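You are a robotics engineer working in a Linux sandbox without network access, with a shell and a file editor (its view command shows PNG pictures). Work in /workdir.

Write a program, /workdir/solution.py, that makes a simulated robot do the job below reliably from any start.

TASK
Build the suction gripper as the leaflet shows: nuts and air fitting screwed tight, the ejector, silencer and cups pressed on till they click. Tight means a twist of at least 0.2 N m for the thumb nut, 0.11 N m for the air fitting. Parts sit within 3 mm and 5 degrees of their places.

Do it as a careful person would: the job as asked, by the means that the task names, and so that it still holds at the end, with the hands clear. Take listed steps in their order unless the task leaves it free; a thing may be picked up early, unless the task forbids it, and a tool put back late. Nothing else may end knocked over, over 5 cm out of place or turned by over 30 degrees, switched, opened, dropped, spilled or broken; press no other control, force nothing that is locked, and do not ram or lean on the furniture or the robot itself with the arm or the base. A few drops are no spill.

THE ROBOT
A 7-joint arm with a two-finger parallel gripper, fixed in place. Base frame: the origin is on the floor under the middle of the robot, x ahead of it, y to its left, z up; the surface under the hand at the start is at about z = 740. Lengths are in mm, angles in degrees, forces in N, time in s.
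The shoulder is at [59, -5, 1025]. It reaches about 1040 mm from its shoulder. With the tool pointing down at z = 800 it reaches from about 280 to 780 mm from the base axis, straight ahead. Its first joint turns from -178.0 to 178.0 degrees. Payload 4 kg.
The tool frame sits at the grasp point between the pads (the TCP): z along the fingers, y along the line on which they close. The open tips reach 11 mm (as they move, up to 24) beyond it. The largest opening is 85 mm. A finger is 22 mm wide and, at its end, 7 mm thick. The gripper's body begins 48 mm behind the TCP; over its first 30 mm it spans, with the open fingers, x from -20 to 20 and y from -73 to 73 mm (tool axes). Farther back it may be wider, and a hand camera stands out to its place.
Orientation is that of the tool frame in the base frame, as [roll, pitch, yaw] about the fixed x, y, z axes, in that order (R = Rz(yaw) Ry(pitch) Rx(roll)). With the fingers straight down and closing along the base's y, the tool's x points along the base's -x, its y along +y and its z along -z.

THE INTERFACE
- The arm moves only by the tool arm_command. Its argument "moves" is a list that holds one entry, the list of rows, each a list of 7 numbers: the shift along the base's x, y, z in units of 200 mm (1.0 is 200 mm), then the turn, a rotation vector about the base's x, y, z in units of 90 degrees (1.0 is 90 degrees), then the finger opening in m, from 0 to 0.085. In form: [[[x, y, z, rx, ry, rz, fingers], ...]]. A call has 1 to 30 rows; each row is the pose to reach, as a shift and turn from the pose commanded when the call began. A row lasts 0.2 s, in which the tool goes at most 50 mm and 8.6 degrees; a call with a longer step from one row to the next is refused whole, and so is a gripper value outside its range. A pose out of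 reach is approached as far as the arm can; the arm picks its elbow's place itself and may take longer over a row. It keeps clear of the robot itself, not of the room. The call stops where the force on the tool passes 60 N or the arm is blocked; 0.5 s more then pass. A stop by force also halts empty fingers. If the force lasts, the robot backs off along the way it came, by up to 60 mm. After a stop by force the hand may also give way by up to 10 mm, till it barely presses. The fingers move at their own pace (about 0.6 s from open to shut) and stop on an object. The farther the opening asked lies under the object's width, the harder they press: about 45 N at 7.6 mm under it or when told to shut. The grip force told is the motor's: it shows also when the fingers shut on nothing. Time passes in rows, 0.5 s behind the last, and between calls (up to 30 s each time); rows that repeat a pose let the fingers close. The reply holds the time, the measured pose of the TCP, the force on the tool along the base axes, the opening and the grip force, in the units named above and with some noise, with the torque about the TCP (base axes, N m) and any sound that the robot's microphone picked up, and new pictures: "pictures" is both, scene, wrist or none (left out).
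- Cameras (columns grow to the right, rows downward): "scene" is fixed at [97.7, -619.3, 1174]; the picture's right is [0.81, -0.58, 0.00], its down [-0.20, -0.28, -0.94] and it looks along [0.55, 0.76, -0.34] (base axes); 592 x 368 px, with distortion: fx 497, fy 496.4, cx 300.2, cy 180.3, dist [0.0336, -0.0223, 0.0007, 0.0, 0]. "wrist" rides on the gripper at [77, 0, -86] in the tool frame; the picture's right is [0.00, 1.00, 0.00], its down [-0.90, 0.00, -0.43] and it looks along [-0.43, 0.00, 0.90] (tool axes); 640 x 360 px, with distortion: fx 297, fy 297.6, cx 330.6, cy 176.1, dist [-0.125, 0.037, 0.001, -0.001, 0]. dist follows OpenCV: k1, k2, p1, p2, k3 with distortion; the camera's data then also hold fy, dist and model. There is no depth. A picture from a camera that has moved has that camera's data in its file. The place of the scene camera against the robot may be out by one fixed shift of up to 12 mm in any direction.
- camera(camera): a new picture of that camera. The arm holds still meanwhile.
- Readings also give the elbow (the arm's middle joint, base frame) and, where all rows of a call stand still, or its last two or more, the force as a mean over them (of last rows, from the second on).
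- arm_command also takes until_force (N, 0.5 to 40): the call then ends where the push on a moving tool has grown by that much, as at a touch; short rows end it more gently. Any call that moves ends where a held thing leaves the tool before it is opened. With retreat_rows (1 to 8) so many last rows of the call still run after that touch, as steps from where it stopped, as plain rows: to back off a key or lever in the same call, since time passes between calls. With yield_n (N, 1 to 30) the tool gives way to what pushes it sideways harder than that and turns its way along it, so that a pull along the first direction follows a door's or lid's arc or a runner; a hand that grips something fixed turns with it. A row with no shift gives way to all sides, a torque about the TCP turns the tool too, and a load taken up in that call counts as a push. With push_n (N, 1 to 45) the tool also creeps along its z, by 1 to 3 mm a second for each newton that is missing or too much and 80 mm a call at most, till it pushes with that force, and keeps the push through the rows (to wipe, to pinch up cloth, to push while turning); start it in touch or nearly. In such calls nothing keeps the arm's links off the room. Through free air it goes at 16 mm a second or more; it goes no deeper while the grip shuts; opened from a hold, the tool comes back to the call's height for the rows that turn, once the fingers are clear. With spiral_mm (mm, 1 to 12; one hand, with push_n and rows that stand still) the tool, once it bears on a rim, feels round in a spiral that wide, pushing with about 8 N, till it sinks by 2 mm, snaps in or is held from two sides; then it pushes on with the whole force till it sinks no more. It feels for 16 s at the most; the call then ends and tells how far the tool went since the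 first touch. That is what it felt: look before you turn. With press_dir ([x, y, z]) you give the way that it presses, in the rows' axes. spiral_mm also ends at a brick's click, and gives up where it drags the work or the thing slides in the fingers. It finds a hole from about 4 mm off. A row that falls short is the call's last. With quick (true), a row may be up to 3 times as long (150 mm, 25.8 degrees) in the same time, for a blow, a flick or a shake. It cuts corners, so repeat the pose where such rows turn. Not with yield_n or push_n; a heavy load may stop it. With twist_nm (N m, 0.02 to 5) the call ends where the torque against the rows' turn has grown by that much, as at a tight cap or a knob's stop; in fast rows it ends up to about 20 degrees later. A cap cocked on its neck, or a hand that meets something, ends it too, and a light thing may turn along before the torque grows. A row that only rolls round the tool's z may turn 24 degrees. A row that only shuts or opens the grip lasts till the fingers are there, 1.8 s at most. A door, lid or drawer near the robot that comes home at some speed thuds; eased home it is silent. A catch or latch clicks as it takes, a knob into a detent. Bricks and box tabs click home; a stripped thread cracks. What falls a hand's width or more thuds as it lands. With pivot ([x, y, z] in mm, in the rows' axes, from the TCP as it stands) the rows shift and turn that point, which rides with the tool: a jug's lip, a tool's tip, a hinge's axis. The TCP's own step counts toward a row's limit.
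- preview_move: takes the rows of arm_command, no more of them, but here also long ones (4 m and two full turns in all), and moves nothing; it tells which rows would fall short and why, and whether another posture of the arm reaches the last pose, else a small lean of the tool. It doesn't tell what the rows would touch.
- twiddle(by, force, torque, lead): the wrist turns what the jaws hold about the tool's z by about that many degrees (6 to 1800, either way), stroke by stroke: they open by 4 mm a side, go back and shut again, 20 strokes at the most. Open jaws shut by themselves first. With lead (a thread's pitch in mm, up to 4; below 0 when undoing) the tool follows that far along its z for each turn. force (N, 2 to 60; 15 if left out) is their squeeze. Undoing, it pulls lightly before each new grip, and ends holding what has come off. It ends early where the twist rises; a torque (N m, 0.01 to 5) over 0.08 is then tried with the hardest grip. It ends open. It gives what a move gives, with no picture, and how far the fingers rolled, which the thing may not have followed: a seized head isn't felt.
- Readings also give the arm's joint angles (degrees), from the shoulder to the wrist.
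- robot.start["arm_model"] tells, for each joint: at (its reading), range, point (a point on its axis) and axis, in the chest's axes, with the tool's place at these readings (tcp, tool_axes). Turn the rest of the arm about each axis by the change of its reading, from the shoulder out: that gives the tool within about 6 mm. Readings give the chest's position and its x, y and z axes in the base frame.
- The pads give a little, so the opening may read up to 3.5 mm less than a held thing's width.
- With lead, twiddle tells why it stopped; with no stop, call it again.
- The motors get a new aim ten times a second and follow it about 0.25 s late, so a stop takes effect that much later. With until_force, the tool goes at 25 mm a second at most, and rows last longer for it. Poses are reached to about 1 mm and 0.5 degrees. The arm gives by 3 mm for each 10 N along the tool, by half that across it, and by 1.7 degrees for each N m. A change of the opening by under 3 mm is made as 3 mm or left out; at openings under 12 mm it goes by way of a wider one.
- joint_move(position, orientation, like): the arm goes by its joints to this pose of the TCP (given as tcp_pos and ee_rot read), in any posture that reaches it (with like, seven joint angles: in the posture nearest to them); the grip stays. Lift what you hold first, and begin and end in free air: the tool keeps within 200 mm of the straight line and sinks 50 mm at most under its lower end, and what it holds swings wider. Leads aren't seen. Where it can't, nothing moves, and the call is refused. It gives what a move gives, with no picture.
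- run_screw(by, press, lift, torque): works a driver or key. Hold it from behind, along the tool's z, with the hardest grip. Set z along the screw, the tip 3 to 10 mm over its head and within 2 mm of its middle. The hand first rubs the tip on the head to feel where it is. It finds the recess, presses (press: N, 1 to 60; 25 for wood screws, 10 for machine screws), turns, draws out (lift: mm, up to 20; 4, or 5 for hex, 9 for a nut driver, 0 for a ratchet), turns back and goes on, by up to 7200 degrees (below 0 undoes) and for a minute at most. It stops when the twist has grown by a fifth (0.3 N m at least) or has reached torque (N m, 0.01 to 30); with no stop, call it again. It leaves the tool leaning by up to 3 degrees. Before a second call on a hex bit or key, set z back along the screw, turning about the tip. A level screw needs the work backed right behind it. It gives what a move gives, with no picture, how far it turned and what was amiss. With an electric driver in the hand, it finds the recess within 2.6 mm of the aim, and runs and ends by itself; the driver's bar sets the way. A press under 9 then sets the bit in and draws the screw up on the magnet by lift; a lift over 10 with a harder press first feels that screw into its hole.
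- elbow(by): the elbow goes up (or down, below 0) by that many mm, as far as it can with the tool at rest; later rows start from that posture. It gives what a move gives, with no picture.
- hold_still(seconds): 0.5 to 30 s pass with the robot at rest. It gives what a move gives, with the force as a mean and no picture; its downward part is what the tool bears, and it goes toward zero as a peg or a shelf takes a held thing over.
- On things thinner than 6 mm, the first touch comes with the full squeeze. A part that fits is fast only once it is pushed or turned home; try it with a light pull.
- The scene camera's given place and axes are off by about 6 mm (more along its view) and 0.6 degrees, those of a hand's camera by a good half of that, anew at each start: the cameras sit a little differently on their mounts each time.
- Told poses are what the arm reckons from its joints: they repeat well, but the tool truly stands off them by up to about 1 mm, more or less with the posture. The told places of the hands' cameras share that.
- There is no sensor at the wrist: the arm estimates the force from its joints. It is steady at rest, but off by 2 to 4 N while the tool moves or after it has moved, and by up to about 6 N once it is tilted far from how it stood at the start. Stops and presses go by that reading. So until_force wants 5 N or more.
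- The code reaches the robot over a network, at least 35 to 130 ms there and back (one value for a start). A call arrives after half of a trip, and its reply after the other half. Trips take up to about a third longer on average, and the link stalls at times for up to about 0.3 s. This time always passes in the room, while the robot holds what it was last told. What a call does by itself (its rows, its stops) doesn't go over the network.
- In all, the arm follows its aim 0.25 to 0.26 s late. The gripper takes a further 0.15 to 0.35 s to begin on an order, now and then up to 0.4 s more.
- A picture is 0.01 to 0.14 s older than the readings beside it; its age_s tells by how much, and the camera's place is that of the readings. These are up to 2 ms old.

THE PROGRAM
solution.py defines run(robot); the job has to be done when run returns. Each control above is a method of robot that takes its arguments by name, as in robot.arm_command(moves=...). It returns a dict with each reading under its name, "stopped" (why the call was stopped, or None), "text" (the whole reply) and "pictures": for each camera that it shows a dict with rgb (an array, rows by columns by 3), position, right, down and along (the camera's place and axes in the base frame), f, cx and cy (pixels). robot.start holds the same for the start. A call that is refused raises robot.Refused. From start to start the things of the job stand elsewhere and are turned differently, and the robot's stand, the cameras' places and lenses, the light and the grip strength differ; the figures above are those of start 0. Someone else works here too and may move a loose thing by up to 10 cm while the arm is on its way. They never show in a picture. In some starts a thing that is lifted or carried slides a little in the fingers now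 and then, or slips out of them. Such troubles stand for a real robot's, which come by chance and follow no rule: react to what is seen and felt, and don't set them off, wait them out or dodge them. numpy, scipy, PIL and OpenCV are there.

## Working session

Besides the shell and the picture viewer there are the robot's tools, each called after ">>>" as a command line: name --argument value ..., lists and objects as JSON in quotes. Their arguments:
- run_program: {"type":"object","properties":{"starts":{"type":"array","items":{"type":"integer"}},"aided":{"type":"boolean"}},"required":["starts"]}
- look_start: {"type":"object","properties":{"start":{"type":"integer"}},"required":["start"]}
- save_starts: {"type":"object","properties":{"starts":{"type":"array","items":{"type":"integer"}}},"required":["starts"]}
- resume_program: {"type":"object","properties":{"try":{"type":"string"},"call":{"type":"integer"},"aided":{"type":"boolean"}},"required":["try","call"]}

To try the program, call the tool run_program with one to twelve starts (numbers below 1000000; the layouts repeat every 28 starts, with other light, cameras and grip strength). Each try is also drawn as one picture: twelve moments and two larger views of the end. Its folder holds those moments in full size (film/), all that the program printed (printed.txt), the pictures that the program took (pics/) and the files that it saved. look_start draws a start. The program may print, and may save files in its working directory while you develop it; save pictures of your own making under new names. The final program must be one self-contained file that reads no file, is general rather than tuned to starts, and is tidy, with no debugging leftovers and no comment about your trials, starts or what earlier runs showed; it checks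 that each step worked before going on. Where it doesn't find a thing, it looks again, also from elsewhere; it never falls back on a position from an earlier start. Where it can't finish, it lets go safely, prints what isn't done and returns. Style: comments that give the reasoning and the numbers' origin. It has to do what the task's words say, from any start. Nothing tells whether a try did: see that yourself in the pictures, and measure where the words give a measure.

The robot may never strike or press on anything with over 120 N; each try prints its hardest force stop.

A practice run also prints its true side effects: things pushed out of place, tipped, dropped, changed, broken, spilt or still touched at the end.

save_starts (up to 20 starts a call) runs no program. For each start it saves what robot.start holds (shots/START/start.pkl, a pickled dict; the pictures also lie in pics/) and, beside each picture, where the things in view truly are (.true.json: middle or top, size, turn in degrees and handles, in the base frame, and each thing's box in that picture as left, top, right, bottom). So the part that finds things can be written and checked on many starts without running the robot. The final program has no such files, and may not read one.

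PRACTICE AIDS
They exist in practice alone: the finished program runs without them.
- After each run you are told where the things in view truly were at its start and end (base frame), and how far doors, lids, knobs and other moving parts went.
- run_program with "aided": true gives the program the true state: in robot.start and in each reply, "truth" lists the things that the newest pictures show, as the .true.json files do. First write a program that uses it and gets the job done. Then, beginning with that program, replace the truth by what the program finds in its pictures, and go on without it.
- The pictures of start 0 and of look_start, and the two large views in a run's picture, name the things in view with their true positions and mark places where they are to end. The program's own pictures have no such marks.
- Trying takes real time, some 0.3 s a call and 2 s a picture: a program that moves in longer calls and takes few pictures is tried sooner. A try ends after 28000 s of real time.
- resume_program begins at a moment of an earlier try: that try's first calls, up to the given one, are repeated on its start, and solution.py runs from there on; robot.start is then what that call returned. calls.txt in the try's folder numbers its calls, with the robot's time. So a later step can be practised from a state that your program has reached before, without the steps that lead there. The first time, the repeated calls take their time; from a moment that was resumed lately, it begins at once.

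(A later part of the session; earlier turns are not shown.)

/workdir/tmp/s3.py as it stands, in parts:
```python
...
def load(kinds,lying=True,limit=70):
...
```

```bash
cd /workdir && cat src/80_fetch.py; cat exp/dev.py dev.sh build.sh
```

```text
# ---------------------------------------------------------------- getting a part into the hand

# Surveys to try in turn for a part that is missing: (spread, twist).
SEARCHES = [(1.0, 0), (1.35, 0), (1.15, 30), (0.8, -30)]


class Fetcher(Rover):
    """Finds parts, stands them up where needed, and takes them upright."""

    def __init__(self, robot):
        super().__init__(robot)
        self.held = self.grasp = None        # the part in the hand, in tool axes, and its grasp
        self.squash = 0.0

    def inspect(self, place, distance=170):
        """Looks at the parts round a place from three sides."""
        self.bench.find_parts(self.look_round(place, distance), place, 0.42 * distance, sure=45 if distance < 200 else 0)

    def plan(self, part, failed=(), lean=0.0, without=()):
        return plan_grasp(Room(self.arm, self.bench, part.centre, leave_out=(part, *without)), part, failed, lean)

    def choose(self, kind, failed):
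        """The part of a kind to take next: one that lies on the work, else the easiest. Doubtful
        finds and parts that have been tried come last."""
        bench = self.bench

        def cost(part):
            grasp = self.plan(part, failed)
            return ((grasp.cost if grasp else 99) + 30 * ramp(part.score, 0.27, 0.2)
                    - 60 * (bench.over_manifold(part.centre) and part.score > 0.27)
                    + 8 * sum(norm(tried.pos - part.centre) < 50 for tried in failed))

        for search in [*SEARCHES, None]:
            parts = [part for part in bench.loose if part.kind is kind]
            if parts:
                return min(parts, key=cost)
            if search:
                bench.find_parts(self.survey(*search), bench.board.frame.origin, 600)
        raise Unfinished(f"no {kind.name} was found")

    def in_the_way(self, part, grasp):
        """A neighbour that leaves no good grasp of a part, and the grasp to move that one with."""
        cost = grasp.cost if grasp else np.inf
        for other in self.bench.loose:
            if cost > 26 and other is not part and other.distance(part.centre) < 60:
                freed, moving = self.plan(part, without=(other,)), self.plan(other)
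                if freed and moving and max(freed.cost, moving.cost) < cost - 10:
                    return other, moving
        return None

    def fetch(self, kind, lean):
        """Ends with a part upright in a hand that has this lean."""
        bench, failed, place = self.bench, [], None
        for _ in range(24):
            if place is None:
                place = self.choose(kind, failed).centre
            self.inspect(place)
            near = [part for part in bench.loose if part.kind is kind and norm(part.centre - place) < 45]
            if not near:                     # moved by someone, or rolled away
                self.inspect(place, 330)
                place = None
                continue
            part = min(near, key=lambda part: norm(part.centre - place))
            grasp = self.plan(part, failed, lean)
            taken, grasp = self.in_the_way(part, grasp) or (part, grasp)
            if grasp is None:
                raise Unfinished(f"there is no room to take the {kind.name}")
            try:
                self.take(taken, grasp)
            except Mishap:
                failed.append(grasp)
                self.recover()
                place = None if len(failed) % 3 == 0 else part.centre
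                continue
            # What lay on the manifold may have sunk into a bore, so it is seen anew on the board.
            if taken is part and grasp.purpose == FIT and not bench.over_manifold(part.centre):
                return
            try:
                place = self.put_down()
            except Mishap:
                place = self.recover()
            place = place if taken is part else part.centre
        raise Unfinished(f"the {kind.name} could not be taken")

    def approach(self, grasp):
        """To a grasp, feeling its way from where the hand comes near anything."""
        arm, pos, rot, way = self.arm, grasp.pos, grasp.rot, ways_in(grasp.rot)
        self.grasp, arm.opening = grasp, grasp.opening
        relief, points = self.surroundings(), pos + hand_points(grasp.opening, 1.5) @ rot.T
        back = next((back for back in range(20, 80, 10) if relief.rise(points + back * way, 3) < 0), 80)
        self.go(arm.within_reach(pos[None] + back * way, rot[None])[0], rot)
        if arm.line(pos + 6 * way, rot, step=4, rest=1, until_force=9):
            arm.line(pos, rot, step=2, rest=2, until_force=8)
        if norm(arm.pos - pos) > 2.5:
            raise Mishap("the hand met something")

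    def shut(self, squash=0.0):
        self.squash = squash
        self.arm.set_fingers(0)
        self.check_grip()

    def check_grip(self):
        """The pads give a little and a cup a lot; the sizes are known to 2 mm."""
        if not -2.5 - self.squash < self.arm.width - self.grasp.width < 2:
            raise Mishap("the fingers do not hold what they should")

    def take(self, part, grasp):
        arm = self.arm
        self.approach(grasp)
        held = part.to_local(arm.tool)
        self.shut(part.kind.squash)
        self.bench.loose.remove(part)
        by_ends = abs(held.axis[1]) > 0.7
        held.centre[1], held.axis = 0, unit(held.axis * ([0, 1, 0] if by_ends else [1, 0, 1]))   # the pads centre it
        held.centre[2] += tip_reach(arm.width) - tip_reach(grasp.width)   # and carry it along
        if part.kind.either_end and held.axis[2] > 0:
            held.axis = -held.axis
        if not self.bench.over_manifold(part.centre):
            arm.shift(12 * UP, step=6)
        elif not arm.shift(12 * UP, step=1.5, until_force=7):
            raise Mishap("the part sits fast")
        self.held, self.load = held, held.surface(4)
        self.check_grip()

    def carry(self, pos, rot, **options):
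        self.go(pos, rot, **options)
        self.check_grip()

    def put_down(self, doubt=0.0):
        """Stands or lays the held part on a free spot; it may hang lower than reckoned by `doubt`.
        Returns where it is."""
        arm, held, grasp = self.arm, self.held, self.grasp
        goal = plan_put_down(arm, self.bench, held, grasp)
        self.go(goal.pos + (10 + doubt) * UP, goal.rot, rest=2)
        arm.line(goal.pos - (0 if grasp.drop else 4) * UP, goal.rot, step=1.5, rest=2, until_force=6)
        if arm.width < 3:
            raise Mishap("the part has slipped out")
        part = held.to_base(arm.tool)
        self.release(goal.opening)
        self.bench.loose.append(part)
        return part.centre

    def release(self, opening, rise=30, **options):
        arm = self.arm
        self.held, self.grasp, self.load = None, None, np.zeros((0, 3))
        if opening != arm.opening:
            arm.set_fingers(opening)
        arm.shift(rise * ways_in(arm.rot), step=15, **options)

    def recover(self):
        """Empties the hand after a mishap, and returns the place where the part may be."""
        arm = self.arm
        arm.shift(0, rest=3)                 # fingers that have lost their part take a moment to meet
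        if self.held is not None and arm.width > 3:
            self.load = np.vstack([self.load, self.load - 20 * arm.rot[2]])
            with suppress(Mishap):
                arm.shift(25 * UP, step=5)
                return self.put_down(20)
        place = np.array([*arm.pos[:2], self.bench.level + 20])
        self.release(arm.opening or max(self.grasp.opening if self.grasp else 0, arm.width + 8))
        return place


# ================================================================ development wrapper
real_run = run
import builtins, pickle, time, os, traceback, functools
np.set_printoptions(suppress=True, precision=1, linewidth=200, legacy='1.25')
DEV = dict(resume=None, first=0, last=99, skip=())
#CONFIG


def dump_state(b):
    be = b.bench
    P = lambda p: (p.kind.name, p.centre, p.axis, p.score)
    F = lambda f: None if f is None else (f.origin, f.axes)
    return dict(mount=F(b.camera.mount), neutral=b.camera.neutral, board=F(be.board.frame), manifold=F(be.manifold.frame), plate=F(be.plate.frame),
                loose=[P(p) for p in be.loose], seats=[SEATS.index(p) for p in be.mounted], clamped=be.clamped, clutter=be.clutter,
                lens=(b.camera.focal, b.camera.middle, b.camera.dist), geo=(b.arm.shoulder, b.arm.upper_arm, b.arm.forearm, b.arm.hand),
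                extra={k: getattr(b, k) for k in getattr(b, 'KEEP', ()) if hasattr(b, k)})


def load_state(b, s):
    be = b.bench
    P = lambda t: Part([k for k in KINDS if k.name == t[0]][0], *t[1:])
    b.camera.mount, b.camera.neutral = Frame(*s['mount']), s['neutral']
    be.board.frame, be.manifold.frame, be.plate.frame = Frame(*s['board']), Frame(*s['manifold']), Frame(*s['plate'])
    be.loose, be.mounted, be.clamped, be.clutter = [P(t) for t in s['loose']], [SEATS[k] for k in s.get('seats', [])], s['clamped'], s['clutter']
    be.follow_manifold()
    for k, v in s['extra'].items():
        setattr(b, k, v)


def brief(x):
    if isinstance(x, Part): return f"<{x.kind.name} {x.centre} ax{np.round(x.axis*100).astype(int)} s{x.score:.2f}>"
    if isinstance(x, Grasp): return f"<G{x.purpose} {x.pos} lean{angle(x.rot[:,2],-UP):.0f} yaw{lean_and_yaw(x.rot)[1]:.0f} w{x.width:.0f}/{x.opening:.0f} c{x.cost:.1f} d{x.drop:.1f}>"
    if isinstance(x, Kind): return x.name
    if isinstance(x, Seat): return f'{x.kind.name} {x.place}'
    if isinstance(x, np.ndarray): return str(x) if x.ndim == 1 and x.size < 8 else '.'
    if isinstance(x, (float, np.floating)): return f"{x:.2f}"
    if isinstance(x, (tuple, list)) and len(x) < 5: return '(' + ','.join(brief(y) for y in x) + ')'
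    if isinstance(x, (int, str, bool, np.bool_)) or x is None: return str(x)
    return '.'


def run(robot):
    out = open('log.txt', 'w', buffering=1); log = []; t0 = time.time(); n = [0]; depth = [0]; events = []
    def say(*a): builtins.print(' ' * depth[0] + ' '.join(map(str, a)), file=out)
    state = None
    if DEV['resume']:
        n[0], state = pickle.loads(DEV['resume'])
        robot.start.setdefault('arm_model', state['model']); robot.start['pictures'] = dict(wrist=state['picture'])
    start = robot.start
    plain = Arm.call
    def call(self, control, **a):
        n[0] += 1
        plain(self, control, **a); r = self.reply
        log.append((n[0], control, a, {k: v for k, v in r.items() if k != 'pictures'}, bool(r.get('pictures'))))
        known = ('time_s', 'tcp_pos', 'ee_rot', 'wrist_force', 'mean force', 'torque', 'grip_width', 'grasp_force', 'joint angles', 'elbow', 'chest', 'joints allow', 'truth', 'pictures', 'text', 'stopped')
        more = {k: v for k, v in r.items() if not k.startswith(known)}
        say(f"#{n[0]} t{r['time_s']}", control[:5], len(a['moves'][0]) if 'moves' in a else '', {k: v for k, v in a.items() if k not in ('moves', 'pictures')} or '',
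            self.pos, 'F', self.force, f"w{self.width} g{r['grasp_force']}", f"Tz{r['torque'][2]} yaw{r['ee_rot'][2]}" if control == 'twiddle' or 'twist_nm' in a else '', 'PIC' if r.get('pictures') else '', more or '', (r['stopped'] or '')[:150])
        return r
    Arm.call = call
    def trace(owner, name, args=True):
        f = owner[name] if isinstance(owner, dict) else getattr(owner, name)
        @functools.wraps(f)
        def g(*a, **k):
            if args: say('>', name, *[brief(x) for x in a if brief(x) != '.'])
            depth[0] += 1
            try:
                r = f(*a, **k)
            except (Mishap, Unfinished) as e:
                if not getattr(e, 'told', 0): say('!!', name, repr(e)); events.append(f"#{n[0]} {str(e)[-22:]}"); e.told = 1
                raise
            finally:
                depth[0] -= 1
            if brief(r) not in ('None', '.'): say('<', name, brief(r))
            return r
        owner.__setitem__(name, g) if isinstance(owner, dict) else setattr(owner, name, g)
    for name in TRACED: 
        if hasattr(Builder, name): trace(Builder, name)
    for name in ('plan_grasp', 'plan_put_down'): trace(globals(), name, False)
    fit = Slab.fit
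    def slab_fit(self, views, *a, **k):
        r = fit(self, views, *a, **k); say('slab', self.half, len(views), self.frame.origin, f"yaw{self.frame.yaw:.2f} tilt{angle(self.frame.axes[:,2],UP):.1f} share{r:.2f}"); return r
    Slab.fit = slab_fit
    find = Bench.find_parts
    def find_parts(self, views, centre, radius, *a, **k):
        t = time.time(); old = list(self.loose); got = find(self, views, centre, radius, *a, **k)
        say(f"found {time.time()-t:.0f}s", *[brief(p) for p in self.loose if p not in old], '| gone', *[p.kind.name for p in old if p not in self.loose]); return got
    Bench.find_parts = find_parts
    plain_next, plain_init, steps, B = Builder.next_step, Builder.__init__, [DEV['first']], []
    def init(self, robot):
        plain_init(self, robot); B.append(self)
        if state:
            load_state(self, state); self.arm.shoulder, self.arm.upper_arm, self.arm.forearm, self.arm.hand = state['geo']
    def next_step(self):
        step = plain_next(self)
        if self.bench.clutter is not None and not self.troubled:
            pickle.dump((n[0], dict(dump_state(self), model=start['arm_model'], picture={k: v for k, v in start['pictures']['wrist'].items() if k != 'rgb'})), open(f'state_{steps[0]}.pkl', 'wb'))
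        if step is None or len(self.bench.mounted) >= DEV['last']: return None
        say('=== STEP', steps[0], step[0].__name__, *map(brief, step[1:])); steps[0] += 1
        return step
    Builder.__init__, Builder.next_step = init, next_step
    showing = Part.showing
    def shown(self, view):
        r = showing(self, view); out.write(f' [{self.kind.name[:4]} {r:.2f}]'); return r
    Part.showing = shown
    globals()['print'] = lambda *a: (say('PRINT', *a), a[0].startswith('Mishap') or builtins.print(*a))
    try:
        real_run(robot)
    except Exception as e:
        say(traceback.format_exc()); builtins.print('CRASH', repr(e)[:200])
    finally:
        pickle.dump(log, open('log.pkl', 'wb'))
        builtins.print(f"seats {len(B[0].bench.mounted)} real {time.time()-t0:.0f}", '; '.join(events)[:300])


TRACED = ['inspect', 'choose', 'fetch', 'take', 'put_down', 'hover', 'enter', 'recover', 'survey', 'audit', 'screw', 'press', 'lay_plate', 'grip_handle', 'find_plate', 'in_the_way', 'calibrate']
#!/bin/sh
# dev.sh [first last [run]]: builds solution.py with the wrapper; with run, resumes at step `first` of runs/<run>
cd /workdir && python3 - "$@" <<'P'
import os,sys,glob,pickle,zlib,base64
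a=sys.argv[1:]; cfg=''
if a: cfg=f"DEV.update(first={a[0]}, last={a[1]})\n"
if len(a)>2:
    raw=open(glob.glob(f'runs/{a[2]}*/state_{a[0]}.pkl')[0],'rb').read()
    cfg+=f"import zlib,base64\nDEV['resume']=zlib.decompress(base64.b64decode('{base64.b64encode(zlib.compress(raw)).decode()}'))\n"
    print('resume at call',pickle.loads(raw)[0])
open('solution.py','w').write(''.join(open(f).read() for f in sorted(glob.glob('src/*.py')))+open('exp/dev.py').read().replace('#CONFIG',cfg)+(open(os.environ['X']).read() if os.environ.get('X') else ''))
P
python3 -m py_compile solution.py
#!/bin/sh
# build.sh [extra files]: solution.py = src/*.py + extras
cd /workdir && cat src/*.py "$@" > solution.py && python3 -m py_compile solution.py && wc -l solution.py
```

```bash
cd /workdir && cat src/90_build.py
```

```text
# ---------------------------------------------------------------- building the gripper

HANDLE = 12.0        # the width of the plate's handle


def next_tap(taps):
    """Where to try next for a part that bore on its seat's rim at these offsets from the mouth.
    The seat is likely within 1.2 mm of where it was seen, not within 0.7 mm of a spot that was
    tried, and on the side where the part sank deepest into the chamfer."""
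    spots = level_grid((0, 0), (3.3, 3.3), 0.3, 0).reshape(-1, 3)
    gaps, heights = norm((spots[:, None] - taps)[..., :2]), taps[:, 2]
    return spots[np.argmin(0.35 * norm(spots) ** 2 + 3 * np.exp(-(gaps / 0.7) ** 2).sum(1)
                           - 1.5 * np.minimum(gaps, 3) @ (heights - heights.mean()))]


class Builder(Fetcher):
    """Works through the leaflet. After any mishap it empties the hand, looks the work over and goes
    on with the first step that is not done."""

    def __init__(self, robot):
        super().__init__(robot)
        self.troubled = self.checked = self.plate_lost = False
        self.pulls = 0
        self.tries = defaultdict(int)        # by purpose: how often each pose of the hand was tried

    def pick(self, purpose, costs):
        """The index of the cheapest pose. Each one gets dearer with use, so a new try differs."""
        index = np.argmin(np.minimum(costs, 300) + 3 * self.tries[purpose])
        self.tries[purpose] += np.arange(len(costs)) == index
        return index

    def next_step(self):
        bench = self.bench
        if bench.clutter is None:
            return self.take_stock,
        if self.troubled:
            return self.clear_up,
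        seat = next((seat for seat in SEATS if seat not in bench.mounted), None)
        if seat is None:
            return None if self.checked else (self.audit,)
        if seat.kind not in (FILTER, STEM):
            if not bench.clamped:
                return self.fit_plate,
            if self.pulls < 3 and self.stretch(bench.manifold.frame, SEATS) > 0.98:
                return self.draw_near,
        return self.fit, seat

    def build(self):
        for _ in range(70):                  # a job without mishaps takes 20 steps
            step = self.next_step()
            if step is None:
                return
            self.checked = False
            try:
                step[0](*step[1:])
            except Mishap as mishap:
                print(f"Mishap: {mishap}")
                self.troubled = self.bench.clutter is not None
        raise Unfinished("there were too many mishaps")

    def clear_up(self):
        bench = self.bench
        place = self.recover()
        if self.plate_lost:
            self.find_plate()
            off = norm(bench.plate.frame.origin - bench.plate_home().origin)
            bench.clamped = off < 2.5 and angle(bench.plate.frame.axes[:, 2], UP) < 1.5
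            self.plate_lost = False
        self.audit()
        self.inspect(place, 330)
        self.troubled = False

    def audit(self):
        """Looks the work over from three sides and corrects the record of what is fitted."""
        bench = self.bench
        for distance in (250, 340, 420):
            views = self.look_round(bench.manifold.at((0, 0), 15), distance)
            if bench.find_manifold(views) or bench.search_manifold(views):
                break
        else:
            raise Unfinished("the manifold is no longer found")
        record, found = list(bench.mounted), bench.find_parts(views, bench.manifold.frame.origin, 0.5 * distance)
        for index, seat in reversed(list(enumerate(SEATS))):
            if (any(later.place == seat.place and later in bench.mounted for later in SEATS[index + 1:])
                    or seat.kind in (FILTER, STEM) and bench.over_manifold(bench.plate.frame.origin)):
                continue                     # hidden under a later part or the plate
            mouth = bench.manifold.at(seat.place, seat.mouth)
            seen = np.nan_to_num([seat.part(bench.manifold).showing(view) for view in views])
            there = seen.max() > 0.15 and all(part.distance(mouth) > 4 for part in found if part.kind is seat.kind)
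            if seat in bench.mounted and not there:
                bench.mounted.remove(seat)
            elif seat.kind is FILTER and seat not in bench.mounted and there and np.median(seen) > 0.15:
                bench.mounted.append(seat)   # it slipped out right over its bore
        if bench.mounted != record:
            bench.follow_manifold()
            bench.find_parts(views, bench.manifold.frame.origin, 0.5 * distance)
        self.checked = True

    def stretch(self, manifold, seats):
        """How straight the arm has to be to hold an upright hand over these seats."""
        places = manifold.to_base([[*seat.place, seat.mouth + 45] for seat in seats])
        return self.arm.posture(places, hand_down(np.zeros(len(places))))[0].max()

    # ------------------------------------------------------------ the small parts

    def fit(self, seat):
        bench = self.bench
        # What is only set into its bore can be set in by a leaning hand, which reaches 80 mm farther.
        far = seat.kind in (FILTER, STEM) and self.stretch(bench.manifold.frame, [seat]) > 0.98
        self.fetch(seat.kind, 15.0 if far else 0.0)
        clicks = self.arm.clicks
        mouth, rot = self.hover(seat)
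        # Push fits have little play, but a firmer touch lets their chamfers guide them.
        self.enter(mouth, rot, seat.entry, 12 if seat.clicks else 6, seat.bottoms)
        if seat.thread:
            self.screw(seat, mouth)
        if seat.clicks:
            self.press(seat, mouth, clicks)
        self.release(max(self.grasp.opening, self.arm.opening), 45, rest=2, picture=True)
        bench.mounted.append(seat)
        bench.follow_manifold()
        if not bench.fitted[-1].showing(self.view()) > 0.25:
            self.audit()

    def hover(self, seat):
        """Carries the held part over its seat and looks where that is now. Returns the hand's pose
        at which the part is at the seat's mouth."""
        arm, bench, foot = self.arm, self.bench, self.held.at(0)
        rot = turns_that_align(self.held.axis, UP, heading(np.arange(0, 360, 15)))
        pos = bench.manifold.at(seat.place, seat.home if seat.bottoms else seat.mouth - seat.entry[1]) - rot @ foot
        room = Room(arm, bench, pos[0])
        cost = np.minimum(room.cost(pos, rot, self.grasp.width, self.grasp.opening), 99 + np.minimum(room.reach_cost(pos, rot), 99))
        rot = rot[self.pick(seat, cost + 0.004 * norm(turn_vector(rot @ arm.rot.T)))]
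        self.carry(bench.manifold.at(seat.place, seat.mouth + 10) - rot @ foot, rot, rest=3, picture=True)
        # Little of the manifold shows from here, so the touch has the last word.
        if not bench.find_manifold([self.view()], [arm.tool.to_base(self.load)], least=0.4):
            raise Mishap("the manifold is not where it was")
        return bench.manifold.at(seat.place, seat.mouth) - rot @ foot, rot

    def enter(self, mouth, rot, entry, force=6, bottoms=True):
        """Lowers what is held at one spot after another round a pose, until it gets as deep under
        it as `entry` says. What `bottoms` there is sent deeper, so that its stop is felt."""
        arm, aim, taps = self.arm, mouth, []
        for _ in range(18):
            arm.line([*aim[:2], arm.aim.origin[2]], rot)
            arm.line(aim - (entry[1] + 2 if bottoms else entry[1] - 0.5) * UP, rot, step=1.3, rest=2, until_force=force)
            self.check_grip()
            depth = mouth[2] - arm.pos[2]
            if arm.fell_short or depth < -4 or (bottoms and depth > entry[1]):
                break
            if depth > entry[0]:
                return
            taps.append(arm.pos - mouth)
            aim = mouth + next_tap(np.array(taps))
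            arm.line([*arm.aim.origin[:2], max(mouth[2], arm.pos[2]) + 3], step=6)
        raise Mishap("the part does not find its seat")

    def screw(self, seat, mouth):
        """Turns the part until the twist rises. It is home only if that takes about the turns that
        the thread is long. The hand drifts during the strokes, so it is set back between calls."""
        arm = self.arm
        pitch, tight = seat.thread
        start, turned, stalls = arm.aim.origin, 0.0, 0
        needed = 360 * (seat.mouth - seat.home - 2) / pitch
        self.held, self.load = None, np.zeros((0, 3))
        while turned < 1.5 * needed + 900 and stalls < 3:
            # The arm's reading of the twist scatters by 0.05 N m, so it asks for well over what is
            # tight; for less only where the thread must have ended and the pads slip.
            arm.call("twiddle", by=750, torque=tight + (0.12 if turned < needed + 500 else 0.05), lead=pitch)
            arm.opening, reason = arm.width, arm.stopped or ""
            turned += arm.reply.get("fingers rolled", 0)
            if "torque asked" in reason and turned > 0.7 * needed:
                return
            stalls += bool(reason) or arm.reply.get("fingers rolled", 0) < 30
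            arm.line([*start[:2], max(start[2] - pitch * turned / 360, mouth[2] - seat.mouth + seat.home)])
        if "torque asked" in reason:         # cocked on its thread: take it off again
            arm.call("twiddle", by=-min(turned + 360, 1800), lead=-pitch)
            arm.opening = 0.0
        raise Mishap("the thread does not take")

    def press(self, seat, mouth, clicks):
        """Pushes ever harder until the part clicks. Beyond 34 N it would slide in the fingers."""
        arm = self.arm
        for force in (14, 18, 22, 26, 30, 34):
            if arm.clicks == clicks:
                arm.shift(0, rest=10, push_n=force)
                self.check_grip()
        arm.shift(0, rest=6, push_n=2)
        home = abs(mouth[2] - arm.pos[2] - (seat.mouth - seat.home)) < 3
        if arm.clicks == clicks and (arm.shift(4 * UP, step=0.7, rest=2, until_force=6) or not home):
            raise Mishap("the part does not click")

    # ------------------------------------------------------------ the plate

    def find_plate(self):
        bench, plate = self.bench, self.bench.plate
        heights = bench.level + np.array([20, 60, 100])       # on the board, on the manifold, on the stems
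        for search in ["nearby", *SEARCHES, None]:
            views = [self.look(plate.frame.origin, np.array(way) * 200) for way in ((-0.38, -0.24, 1), (0.38, -0.24, 1))]
            before = plate.frame
            if plate.fit(views, (5, 5, 5, 10, 10, 5), (7, 5, 3, 2, 1.2)) > 0.6:
                return
            plate.frame = before
            if search == "nearby":
                plate.locate(self.look_round(before.origin, 380), before.origin, (240, 240), heights, PLATE_DOUBT)
            elif search:
                plate.locate(self.survey(*search), bench.board.frame.origin, (360, 480), heights, PLATE_DOUBT)
        raise Unfinished("the plate was not found")

    def grip_handle(self):
        """Takes the handle by its long sides. The hand may slant along it, where the arm's reach or
        the room needs that at the plate or over the manifold."""
        arm, bench = self.arm, self.bench
        slants = np.repeat([0, -10, 10, -20, 20], 2)
        holds = hand_down(np.resize([0.0, 180.0], len(slants)), 0.0) @ turn(np.outer(slants, [0, 1, 0]))
        grips = np.outer(4 + 11 * np.abs(holds[:, 0, 2]), UP) - tip_reach(HANDLE) * holds[:, :, 2]

        def costs(frame):
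            room = Room(arm, bench, frame.origin, leave_out=(bench.plate,))
            return room.cost(frame.to_base(grips), frame.axes @ holds, HANDLE, HANDLE + 12)

        plate, home = bench.plate.frame, bench.plate_home()
        there = np.minimum(np.minimum(*map(costs, home.both_ways())), 99)
        k = self.pick(bench.plate, costs(plate) + there + 0.2 * np.abs(slants))
        self.approach(Grasp(plate.to_base(grips[k]), plate.axes @ holds[k], HANDLE, HANDLE + 14, 0))
        self.shut()

    def fit_plate(self):
        arm, bench, plate = self.arm, self.bench, self.bench.plate
        self.find_plate()
        self.grip_handle()
        taken_at, held = arm.aim, arm.tool.to_local_frame(plate.frame)
        faces = np.vstack([level_grid((0, 0), plate.half, 4, height).reshape(-1, 3) for height in (0, -6)])
        self.load, plate.frame = held.to_base(faces), Frame(np.zeros(3), np.eye(3))      # off the map
        try:
            arm.shift(15 * UP, step=6)
            self.lay_plate(held)
        except Mishap:
            if arm.width > 3:                # still in the hand: back to where it lay
                with suppress(Mishap):
                    arm.line([*arm.aim.origin[:2], max(arm.pos[2], bench.manifold.frame.origin[2] + 100)], step=5)
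                    self.go(taken_at.origin + 25 * UP, taken_at.axes)
                    arm.line(taken_at.origin, step=2.5, until_force=7)
            plate.frame, self.plate_lost = arm.tool.to_base_frame(held), True
            raise
        bench.clamped = True
        bench.follow_manifold()
        self.release(HANDLE + 12, 60)

    def lay_plate(self, held):
        """Brings the plate over the stems' tips, looks at it and the manifold in one picture, and
        lowers it until it lies on the stems' flanges."""
        arm, bench = self.arm, self.bench
        manifold, in_hand = bench.manifold, new_plate()

        def hand_poses(height):
            axes = np.array([way.axes for way in manifold.frame.both_ways()]) @ held.axes.T
            return manifold.at(PLATE_PLACE, height) - axes @ held.origin, axes

        pos, rot = hand_poses(64)
        way = Room(arm, bench, pos[0]).reach_cost(pos, rot).argmin()
        self.carry(pos[way], rot[way], rest=3, picture=True)
        view = self.view()
        in_hand.frame = arm.tool.to_base_frame(held)
        if in_hand.fit([view], (3, 3, 0.3, 1, 1, 2)) < 0.45 or not bench.find_manifold([view], in_hand.bodies(), least=0.4):
            raise Mishap("the plate or the manifold is not where it should be")
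        # One picture tells the plate's place and yaw in the hand well, but not its tilt.
        held = arm.tool.to_local_frame(Frame(in_hand.frame.origin, yawed(in_hand.frame.yaw)))
        pos, rot = hand_poses(10)
        self.enter(pos[way] + 47 * UP, rot[way], (45, 50))

    def draw_near(self):
        """Screwing and pressing need an upright hand. Where that does not reach all seats, the manifold
        is drawn nearer by the plate's handle, as little as will do and where there is room."""
        arm, bench = self.arm, self.bench
        self.pulls += 1
        before = bench.manifold.frame
        relief = Relief(bench, before.origin, (260, 260), 2, bench.loose, [bench.board])
        space = 2 * cv2.distanceTransform((np.abs(relief.heights - bench.level - 10) < 1.5).astype(np.uint8), cv2.DIST_L2, 5)
        base = level_grid((0, 0), bench.manifold.half + 1, 8, 0).reshape(-1, 3)

        def cost(step):
            gaps = np.hstack([space[relief.cells(before.nudged(share * step).to_base(base))] for share in (0.6, 1)])
            stretch = self.stretch(before.nudged(step), SEATS)
            return (norm(step) / 10 + 15 * ramp(gaps.min(), 12, 0) + 0.3 * np.sum(ramp(gaps, 25, 0) ** 2)
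                    + 6 * ramp(stretch, 0.955, 0.978) + 400 * ramp(stretch, 0.978, 1.1))

        after = before.nudged(min((np.array([x, y, 0, 0, 0, yaw]) for x in range(-112, 1, 7) for y in range(-49, 50, 7)
                                   for yaw in range(-24, 25, 12)), key=cost))
        self.grip_handle()
        goal, held = after.to_base_frame(before.to_local_frame(arm.aim)), arm.tool.to_local_frame(before)
        arm.line(goal.origin, goal.axes, step=2.5, rest=2, until_force=25)
        after = arm.tool.to_base_frame(held)
        bench.manifold.frame = Frame([*after.origin[:2], before.origin[2]], yawed(after.yaw))
        bench.follow_manifold()
        self.release(HANDLE + 12, 60)
        self.audit()


def run(robot):
    builder = Builder(robot)
    try:
        builder.build()
        print("The suction gripper is built.")
    except Unfinished as trouble:
        bench = builder.bench
        left = [seat.kind.name for seat in SEATS if seat not in bench.mounted] + ["plate"] * (not bench.clamped)
        print(f"Not finished, as {trouble}. Not fitted: {', '.join(left)}.")
    finally:
        with suppress(Mishap):
            if builder.grasp:
                builder.recover()
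            builder.go_home()
```

```bash
cd /workdir && cat tmp/lg.sh tmp/pv.py tmp/rl.py; tmp/lg.sh 020_start26 72 86 260
```

```text
#!/bin/sh
# lg.sh run from to [width]: compact log between calls
awk -v a="#$2" -v b="#$3" '$1==a{p=1} p{print} $1==b{exit}' /workdir/runs/$1/log.txt | sed "s/stopped in row \([0-9]*\): the force on the tool changed.*/STOP\1/; s/arm_c //; s/'until_force'/uf/; s/  */ /g; s/\[ /[/g" | grep -v "^ *[<>] inspect\|< back_off\|> back_off\|< fetch\|> take" | cut -c1-${4:-170}
import sys,glob,cv2,numpy as np,pickle
# pv.py cols scale crop(x0,y0,x1,y1|-) run:call ...
def files(run):
    d=glob.glob(f'/workdir/runs/{run}')[0]; log=pickle.load(open(d+'/log.pkl','rb')); ns=[n for n,c,a,r,p in log if p]
    fs=sorted(glob.glob(d+'/pics/*_wrist.png'),key=lambda f:int(f.split('/')[-1].split('_')[0]))
    return dict(zip(ns,fs[len(fs)-len(ns):]))
if __name__=='__main__':
    cols,sc=int(sys.argv[1]),float(sys.argv[2]); ims=[]
    for a in sys.argv[4:]:
        if ':' in a: run,a=a.split(':'); F=files(run)
        im=cv2.imread(F[int(a)])
        if sys.argv[3]!='-': x0,y0,x1,y1=map(int,sys.argv[3].split(',')); im=im[y0:y1,x0:x1]
        im=cv2.resize(im,None,fx=sc,fy=sc,interpolation=cv2.INTER_AREA if sc<1 else cv2.INTER_CUBIC); cv2.putText(im,a,(2,14),0,.5,(0,255,255)); ims.append(im)
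    while len(ims)%cols: ims.append(ims[0]*0)
    cv2.imwrite('/workdir/tmp/a.png',np.vstack([np.hstack(ims[i:i+cols]) for i in range(0,len(ims),cols)]))
from lib import *
from pv import files
import json
_d=open('/workdir/exp/dev.py').read(); exec(_d[_d.index('def dump_state'):_d.index('def run(')])
class Run:
    """A logged try: r.view(call), r.truth(call), r.state(k)."""
    def __init__(s,name,state=None):
        s.dir=glob.glob(f'/workdir/runs/{name}')[0]; s.F=files(name); s.log={l[0]:l for l in pickle.load(open(s.dir+'/log.pkl','rb'))}
        ks=sorted(int(f.split('_')[-1][:-4]) for f in glob.glob(s.dir+'/state_*.pkl')); s.ks=ks; s.state(state or ks[0])
    def state(s,k):
        st=pickle.load(open(f'{s.dir}/state_{k}.pkl','rb'))[1]
        s.camera=Camera.__new__(Camera); s.camera.focal,s.camera.middle,s.camera.dist=st['lens']; s.bench=Bench(); load_state(s,st)
        s.arm=Arm.__new__(Arm); s.arm.shoulder,s.arm.upper_arm,s.arm.forearm,s.arm.hand=st['geo']; s.arm.pos=np.array([500,0,900.]); s.arm.rot=hand_down(0.)
    def view(s,n):
        o=s.log[n][3]; return View(s.camera,cv2.imread(s.F[n])[:,:,::-1],tool_of(o),max(1,o['grip_width']))
    def truth(s,n,name=''): return [t for t in s.log[n][3].get('truth',[]) if name in t['name']]
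 #72 t225.3 14 {uf: 6} [556.1 -1.6 813.2] F [1.7 2.2 1.8] w15.2 g30.2 
#73 t226.4 1 [556. -1.4 813.3] F [2. 0.9 1.5] w29.2 g0.1 
#74 t228.0 5 [556.6 -1.5 858.2] F [0.6 0.5 0.7] w29.2 g0.1 PIC 
 [filt 0.64]=== STEP 5 fit stem (-32, 4.5)
> fetch stem 0.00
 > choose stem ()
 < plan_grasp <G0 [693. -37.4 797.6] lean0 yaw-0 w12/25 c0.0 d0.0>
 < plan_grasp <G0 [696.2 63.5 797.6] lean0 yaw-15 w12/25 c0.0 d0.0>
 < plan_grasp <G0 [638.1 259.1 797.5] lean0 yaw-75 w12/25 c0.0 d0.0>
 < plan_grasp <G0 [719.2 114.1 797.5] lean0 yaw-90 w12/25 c0.0 d0.0>
 < choose <stem [693. -37.4 778.3] ax[0 0 100] s0.55>
 #75 t235.5 17 [633.6 -102. 853.9] F [2. 2.2 0.5] w85.2 g0.1 PIC 
 #76 t237.9 8 [748.3 -41.6 840.2] F [1.9 0.7 0.5] w85.2 g0.1 PIC 
 #77 t240.2 8 [642.1 33. 853.8] F [0.9 0.5 1.1] w85.2 g0.1 PIC 
 found 2s <stem [692.8 -37.3 778.3] ax[0 0 100] s0.57> | gone stem
 < plan_grasp <G0 [692.8 -37.3 797.6] lean0 yaw-0 w12/25 c0.0 d0.0>
 > in_the_way <stem [692.8 -37.3 778.3] ax[0 0 100] s0.57> <G0 [692.8 -37.3 797.6] lean0 yaw-0 w12/25 c0.0 d0.0>
 #78 t245.5 8 [697.4 -42.7 827.3] F [2.6 -4. 11.8] w26.5 g2.6 
 #79 t246.8 8 {uf: 9} [698.9 -44.4 825.6] F [1.8 1.6 0.9] w25.2 g0.1 STOP4
 !! take Mishap('the hand met something')
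 > recover
 #80 t248.2 4 [698.8 -43.9 826. ] F [1.9 0.9 0.9] w25.2 g0.1 
 #81 t249.4 3 [698.9 -42.9 855.7] F [1.1 1.5 1.3] w25.2 g0.1 
 < recover [698.8 -43.9 759.3]
 #82 t251.5 7 [633.6 -101.4 853.9] F [0.7 1. 1.1] w85.2 g0.1 PIC 
 #83 t253.8 8 [748.1 -40.4 840.6] F [0.1 1.6 0.1] w85.2 g0.0 PIC 
 #84 t256.2 8 [641.6 33.6 853.5] F [0.9 0. 1.1] w85.2 g0.1 PIC 
 found 4s | gone stem
 #85 t261.0 11 [633.9 -165.9 1019.1] F [0.6 1.3 0.8] w85.2 g0.1 PIC 
 #86 t263.7 10 [809.3 -44.3 1022.6] F [0.9 1.8 2.3] w85.2 g0.0 PIC 
```

```bash
cd /workdir && tmp/lg.sh 020_start46 96 112 240; echo ...; tmp/lg.sh 020_start46 150 166 240
```

```text
 #96 t292.6 6 {uf: 8} [459.3 326.7 797.7] F [0.2 0. 0.3] w25.2 g0.1 
 #97 t293.8 1 [459.4 326.7 797.7] F [0.4 0.3 -0.1] w12.9 g44.7 
 #98 t295.0 3 [459.4 326.8 809.7] F [-0.8 -1.5 -0.3] w12.9 g44.5 
> hover stem (32, 4.5)
 #99 t299.8 19 [659.5 -2.6 846. ] F [-0.3 0. -0.8] w12.9 g44.4 PIC 
 slab [95. 63.1] 1 [654.5 29.1 787.5] yaw-90.00 tilt0.0 share0.74
< hover ([659. -2.9 835.7],.)
> enter [659. -2.9 835.7] (7,12) 6 True
 #100 t300.8 2 [659.5 -2.6 846. ] F [-0.2 0.5 -0.8] w12.9 g45.4 
 #101 t303.5 21 {uf: 6} [659.3 -3. 838. ] F [-0.2 -2.4 0.7] w12.9 g45.2 STOP10
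 #102 t304.5 2 [659.1 -3. 840.9] F [0. -0.7 0.7] w12.9 g45.0 
 #103 t305.4 2 [658.6 -2.6 840.7] F [1.1 -0.1 -0.2] w12.9 g45.4 
 #104 t307.2 17 {uf: 6} [658.5 -2.6 837.8] F [2.4 -2.8 1.7] w12.9 g45.0 STOP6
 #105 t308.2 2 [658.6 -2.5 840.7] F [0.8 -2. -1.5] w12.9 g44.9 
 #106 t309.2 2 [658.6 -2.5 840.7] F [1.7 -0.3 0.2] w12.9 g44.9 
 #107 t311.2 17 {uf: 6} [658.4 -2.8 837.9] F [1.6 0. -0.6] w12.9 g44.3 STOP7
 #108 t312.2 2 [658.3 -2.8 839.8] F [2.4 -0.4 -2.6] w12.9 g44.9 
 #109 t313.2 2 [658.7 -2.4 840.3] F [-1.5 -1.3 -0.9] w12.9 g45.2 
 #110 t315.1 17 {uf: 6} [659.2 -2.3 837.8] F [-0.8 -1.7 0.7] w12.9 g45.1 STOP6
 #111 t316.1 2 [659.2 -2.5 840.8] F [-0.2 -0.8 -0.6] w12.9 g44.9 
 #112 t317.1 2 [659.1 -3. 841. ] F [-0.7 1.1 -1.3] w12.9 g44.9 
...
 #150 t366.7 2 [659.4 -2.5 840.2] F [-0.5 -4.1 -1.5] w12.9 g44.1 
 #151 t367.7 2 [659.3 -2.3 840.4] F [-0.4 -5.1 -1.4] w12.9 g45.0 
 #152 t369.5 17 {uf: 6} [659.5 -2.3 837.9] F [-1.7 -3.3 0.6] w12.9 g45.0 STOP6
 #153 t370.5 2 [659.4 -2.3 839.9] F [-2.1 -3.2 -1.5] w12.9 g45.2 
 !! enter Mishap('the part does not find its seat')
PRINT Mishap: the part does not find its seat
=== STEP 7 clear_up
> recover
 #154 t371.9 4 [659.4 -2.3 840.1] F [-2.1 -3.1 -1.3] w12.9 g45.0 
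 #155 t373.7 6 [660.5 -0.7 866.5] F [-1.7 -0.4 0.3] w12.9 g44.8 
 > put_down 20
 < plan_put_down <G0 [606.2 265.3 797.7] lean0 yaw-60 w12/36 c1.5 d0.0>
 #156 t378.0 15 [606.5 266.7 827.8] F [-0.4 -1.7 0. ] w12.9 g45.0 
 #157 t381.7 25 {uf: 6} [606.8 266. 810.7] F [-1.2 -2.3 1.3] w12.9 g44.4 STOP16
 #158 t382.9 1 [606.8 266. 810.7] F [-1.3 -2.4 1.4] w35.7 g0.0 
 #159 t384.1 3 [606.1 266.2 840.7] F [0. -0.1 1.5] w35.7 g0.1 
 < put_down [606.9 266.1 791.5]
< recover [606.9 266.1 791.5]
> audit
 #160 t387.4 13 [610.9 -71.5 969.3] F [-0.3 -1.6 1.1] w85.0 g0.1 PIC 
 #161 t390.0 9 [767.6 38.5 948.7] F [0.9 -1.1 1.1] w85.0 g0.1 PIC 
 #162 t392.6 9 [598.9 128.2 968.9] F [-0.6 -0.5 0.7] w85.0 g0.1 PIC 
 slab [95. 63.1] 3 [654.4 29.3 787.5] yaw-90.06 tilt0.0 share0.93
 found 5s <silencer [760.3 17.6 765.4] ax[-4 -11 -99] s0.26> | gone silencer
 [cup 0.00] [cup nan] [cup 0.00] [cup 0.00] [cup nan] [cup 0.00] [cup 0.00] [cup 0.00] [cup 0.00] [cup 0.00] [cup 0.00] [cup 0.00] [sile 0.16] [sile 0.25] [sile 0.01] [ejec 0.00] [ejec 0.00] [ejec 0.00] [air 0.00] [air 0.00] [air 0.00] [thu
 #163 t398.9 7 [623.3 129. 1040. ] F [0.1 -2.2 2.4] w85.0 g0.0 PIC 
 #164 t401.7 10 [711.7 322.1 1043.6] F [0.6 0.2 1.7] w85.0 g0.1 PIC 
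 #165 t404.5 10 [504.6 365. 1039.6] F [0.1 -2.1 1.7] w85.0 g0.1 PIC 
 found 6s <thumb nut [506.4 290.8 756.5] ax[0 0 100] s0.29> <thumb nut [561.5 352.3 746.5] ax[0 0 100] s0.27> <stem [606.9 266.1 778.5] ax[0 0 100] s0.43> | gone thumb nut thumb nut stem
=== STEP 8 fit stem (32, 4.5)
> fetch stem 0.00
 > choose stem ()
 < plan_grasp <G1 [613.6 254.5 785.5] lean50 yaw120 w12/25 c15.9 d0.0>
 < plan_grasp <G1 [738. 284.7 788. ] lean20 yaw-15 w12/25 c12.2 d0.0>
 < plan_grasp <G1 [607.6 254.6 791.5] lean30 yaw94 w12/25 c14.9 d0.0>
 < choose <stem [747.5 282.2 778.5] ax[0 0 100] s0.50>
 #166 t413.5 12 [725.9 200.4 862.4] F [0.2 -0.8 1.8] w85.0 g0.0 PIC 
```

```bash
cd /workdir && python3 tmp/pv.py 2 1 - 020_start26:75 76 77 82 83 84
```

```text
(no output)
```

View /workdir/tmp/a.png

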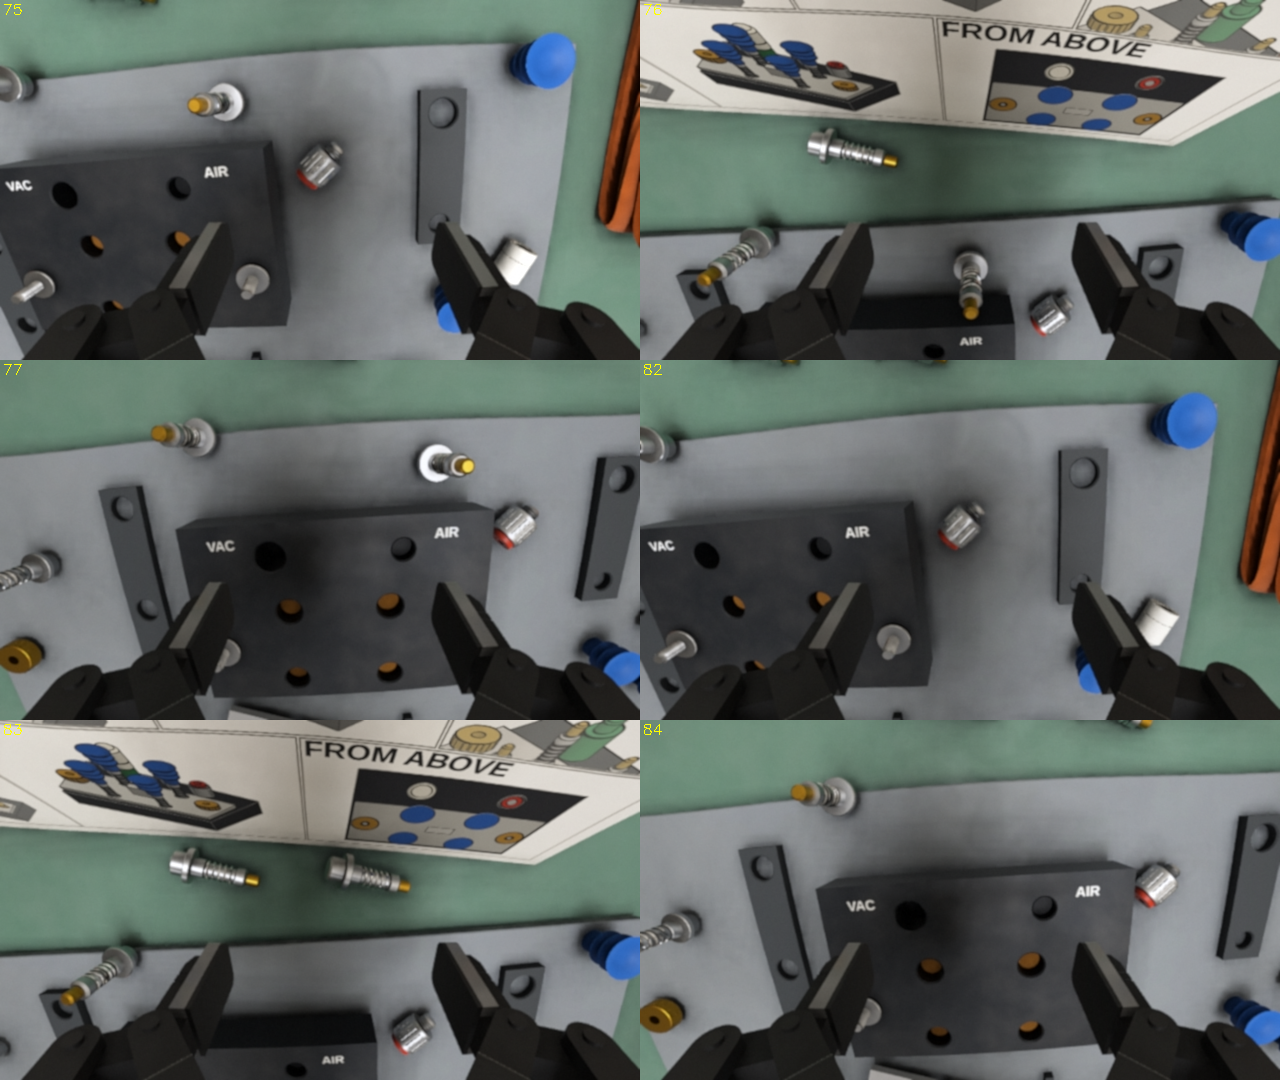

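```bash
cd /workdir/tmp && cat > q.py <<'E'
import pickle,glob,sys,numpy as np
np.set_printoptions(suppress=True,precision=1,linewidth=200)
d=glob.glob(f'/workdir/runs/{sys.argv[1]}')[0]; log={l[0]:l for l in pickle.load(open(d+'/log.pkl','rb'))}
for n in map(int,sys.argv[2:]):
    l=log[n]; p=log[n-1][3]
    print('#',n,'from',p['tcp_pos'],p['ee_rot'],p['joint angles'])
    if 'moves' in l[2]:
        r=np.array(l[2]['moves'][0]); r[:,:3]=r[:,:3]*200+p['tcp_pos']; r[:,3:6]*=90; r[:,6]*=1000; print(r)
    print({k:v for k,v in l[3].items() if k in('tcp_pos','ee_rot','joint angles','stopped','wrist_force','torque','time_s','heard')})
E
python3 q.py 020_start26 78 79 80
```

```text
# 78 from [642.1, 33.0, 853.8] [-179.8, -10.1, -3.5] [2.3, 40.9, -2.3, 85.1, 3.9, 44.1, -9.9]
[[642.2  32.7 854.1   0.1  -0.1  -0.1  25.4]
 [642.2  32.7 854.1   0.1  -0.1  -0.1  25.4]
 [660.2  10.3 843.4  -0.1   3.3   1.1  25.4]
 [677.  -13.1 832.3  -0.1   6.7   2.2  25.4]
 [692.9 -37.6 824.6   0.2  10.    3.4  25.4]
 [692.9 -37.6 824.6   0.2  10.    3.4  25.4]
 [692.9 -37.6 817.9   0.2  10.    3.4  25.4]
 [692.9 -37.6 817.9   0.2  10.    3.4  25.4]]
{'stopped': None, 'time_s': 245.5, 'tcp_pos': [697.4, -42.7, 827.3], 'ee_rot': [179.3, -1.1, 0.0], 'wrist_force': [2.6, -4.0, 11.8], 'torque': [-0.29, -0.03, 0.09], 'joint angles': [-5.1, 55.4, -3.5, 58.7, 3.9, 64.9, 1.5]}
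# 79 from [697.4, -42.7, 827.3] [179.3, -1.1, 0.0] [-5.1, 55.4, -3.5, 58.7, 3.9, 64.9, 1.5]
[[696.7 -41.9 823.9   0.1   0.2   0.   25.4]
 [696.1 -41.2 820.5   0.2   0.3   0.   25.4]
 [695.4 -40.4 817.1   0.3   0.5   0.   25.4]
 [694.8 -39.6 813.8   0.4   0.6   0.   25.4]
 [694.1 -38.9 810.4   0.5   0.8   0.   25.4]
 [693.4 -38.1 807.    0.6   0.9   0.   25.4]
 [692.8 -37.3 803.6   0.7   1.1   0.   25.4]
 [692.8 -37.3 803.6   0.7   1.1   0.   25.4]]
{'stopped': "stopped in row 4: the force on the tool changed by as much as was asked; the commanded pose now lies on the row's line, as far along as the tool got", 'time_s': 246.8, 'tcp_pos': [698.9, -44.4, 825.6], 'ee_rot': [178.8, -1.7, -0.3], 'wrist_force': [1.8, 1.6, 0.9], 'torque': [-0.31, 0.34, 0.21], 'joint angles': [-4.8, 55.2, -3.1, 59.3, 4.1, 63.8, 1.0]}
# 80 from [698.9, -44.4, 825.6] [178.8, -1.7, -0.3] [-4.8, 55.2, -3.1, 59.3, 4.1, 63.8, 1.0]
[[698.9 -44.4 825.6   0.    0.    0.   25.4]
 [698.9 -44.4 825.6   0.    0.    0.   25.4]
 [698.9 -44.4 825.6   0.    0.    0.   25.4]
 [698.9 -44.4 825.6   0.    0.    0.   25.4]]
{'stopped': None, 'time_s': 248.2, 'tcp_pos': [698.8, -43.9, 826.0], 'ee_rot': [178.9, -1.6, -0.3], 'wrist_force': [2.0, 0.9, 1.0], 'torque': [-0.2, 0.37, 0.18], 'joint angles': [-4.9, 55.2, -3.1, 59.3, 4.0, 63.9, 1.1]}
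```

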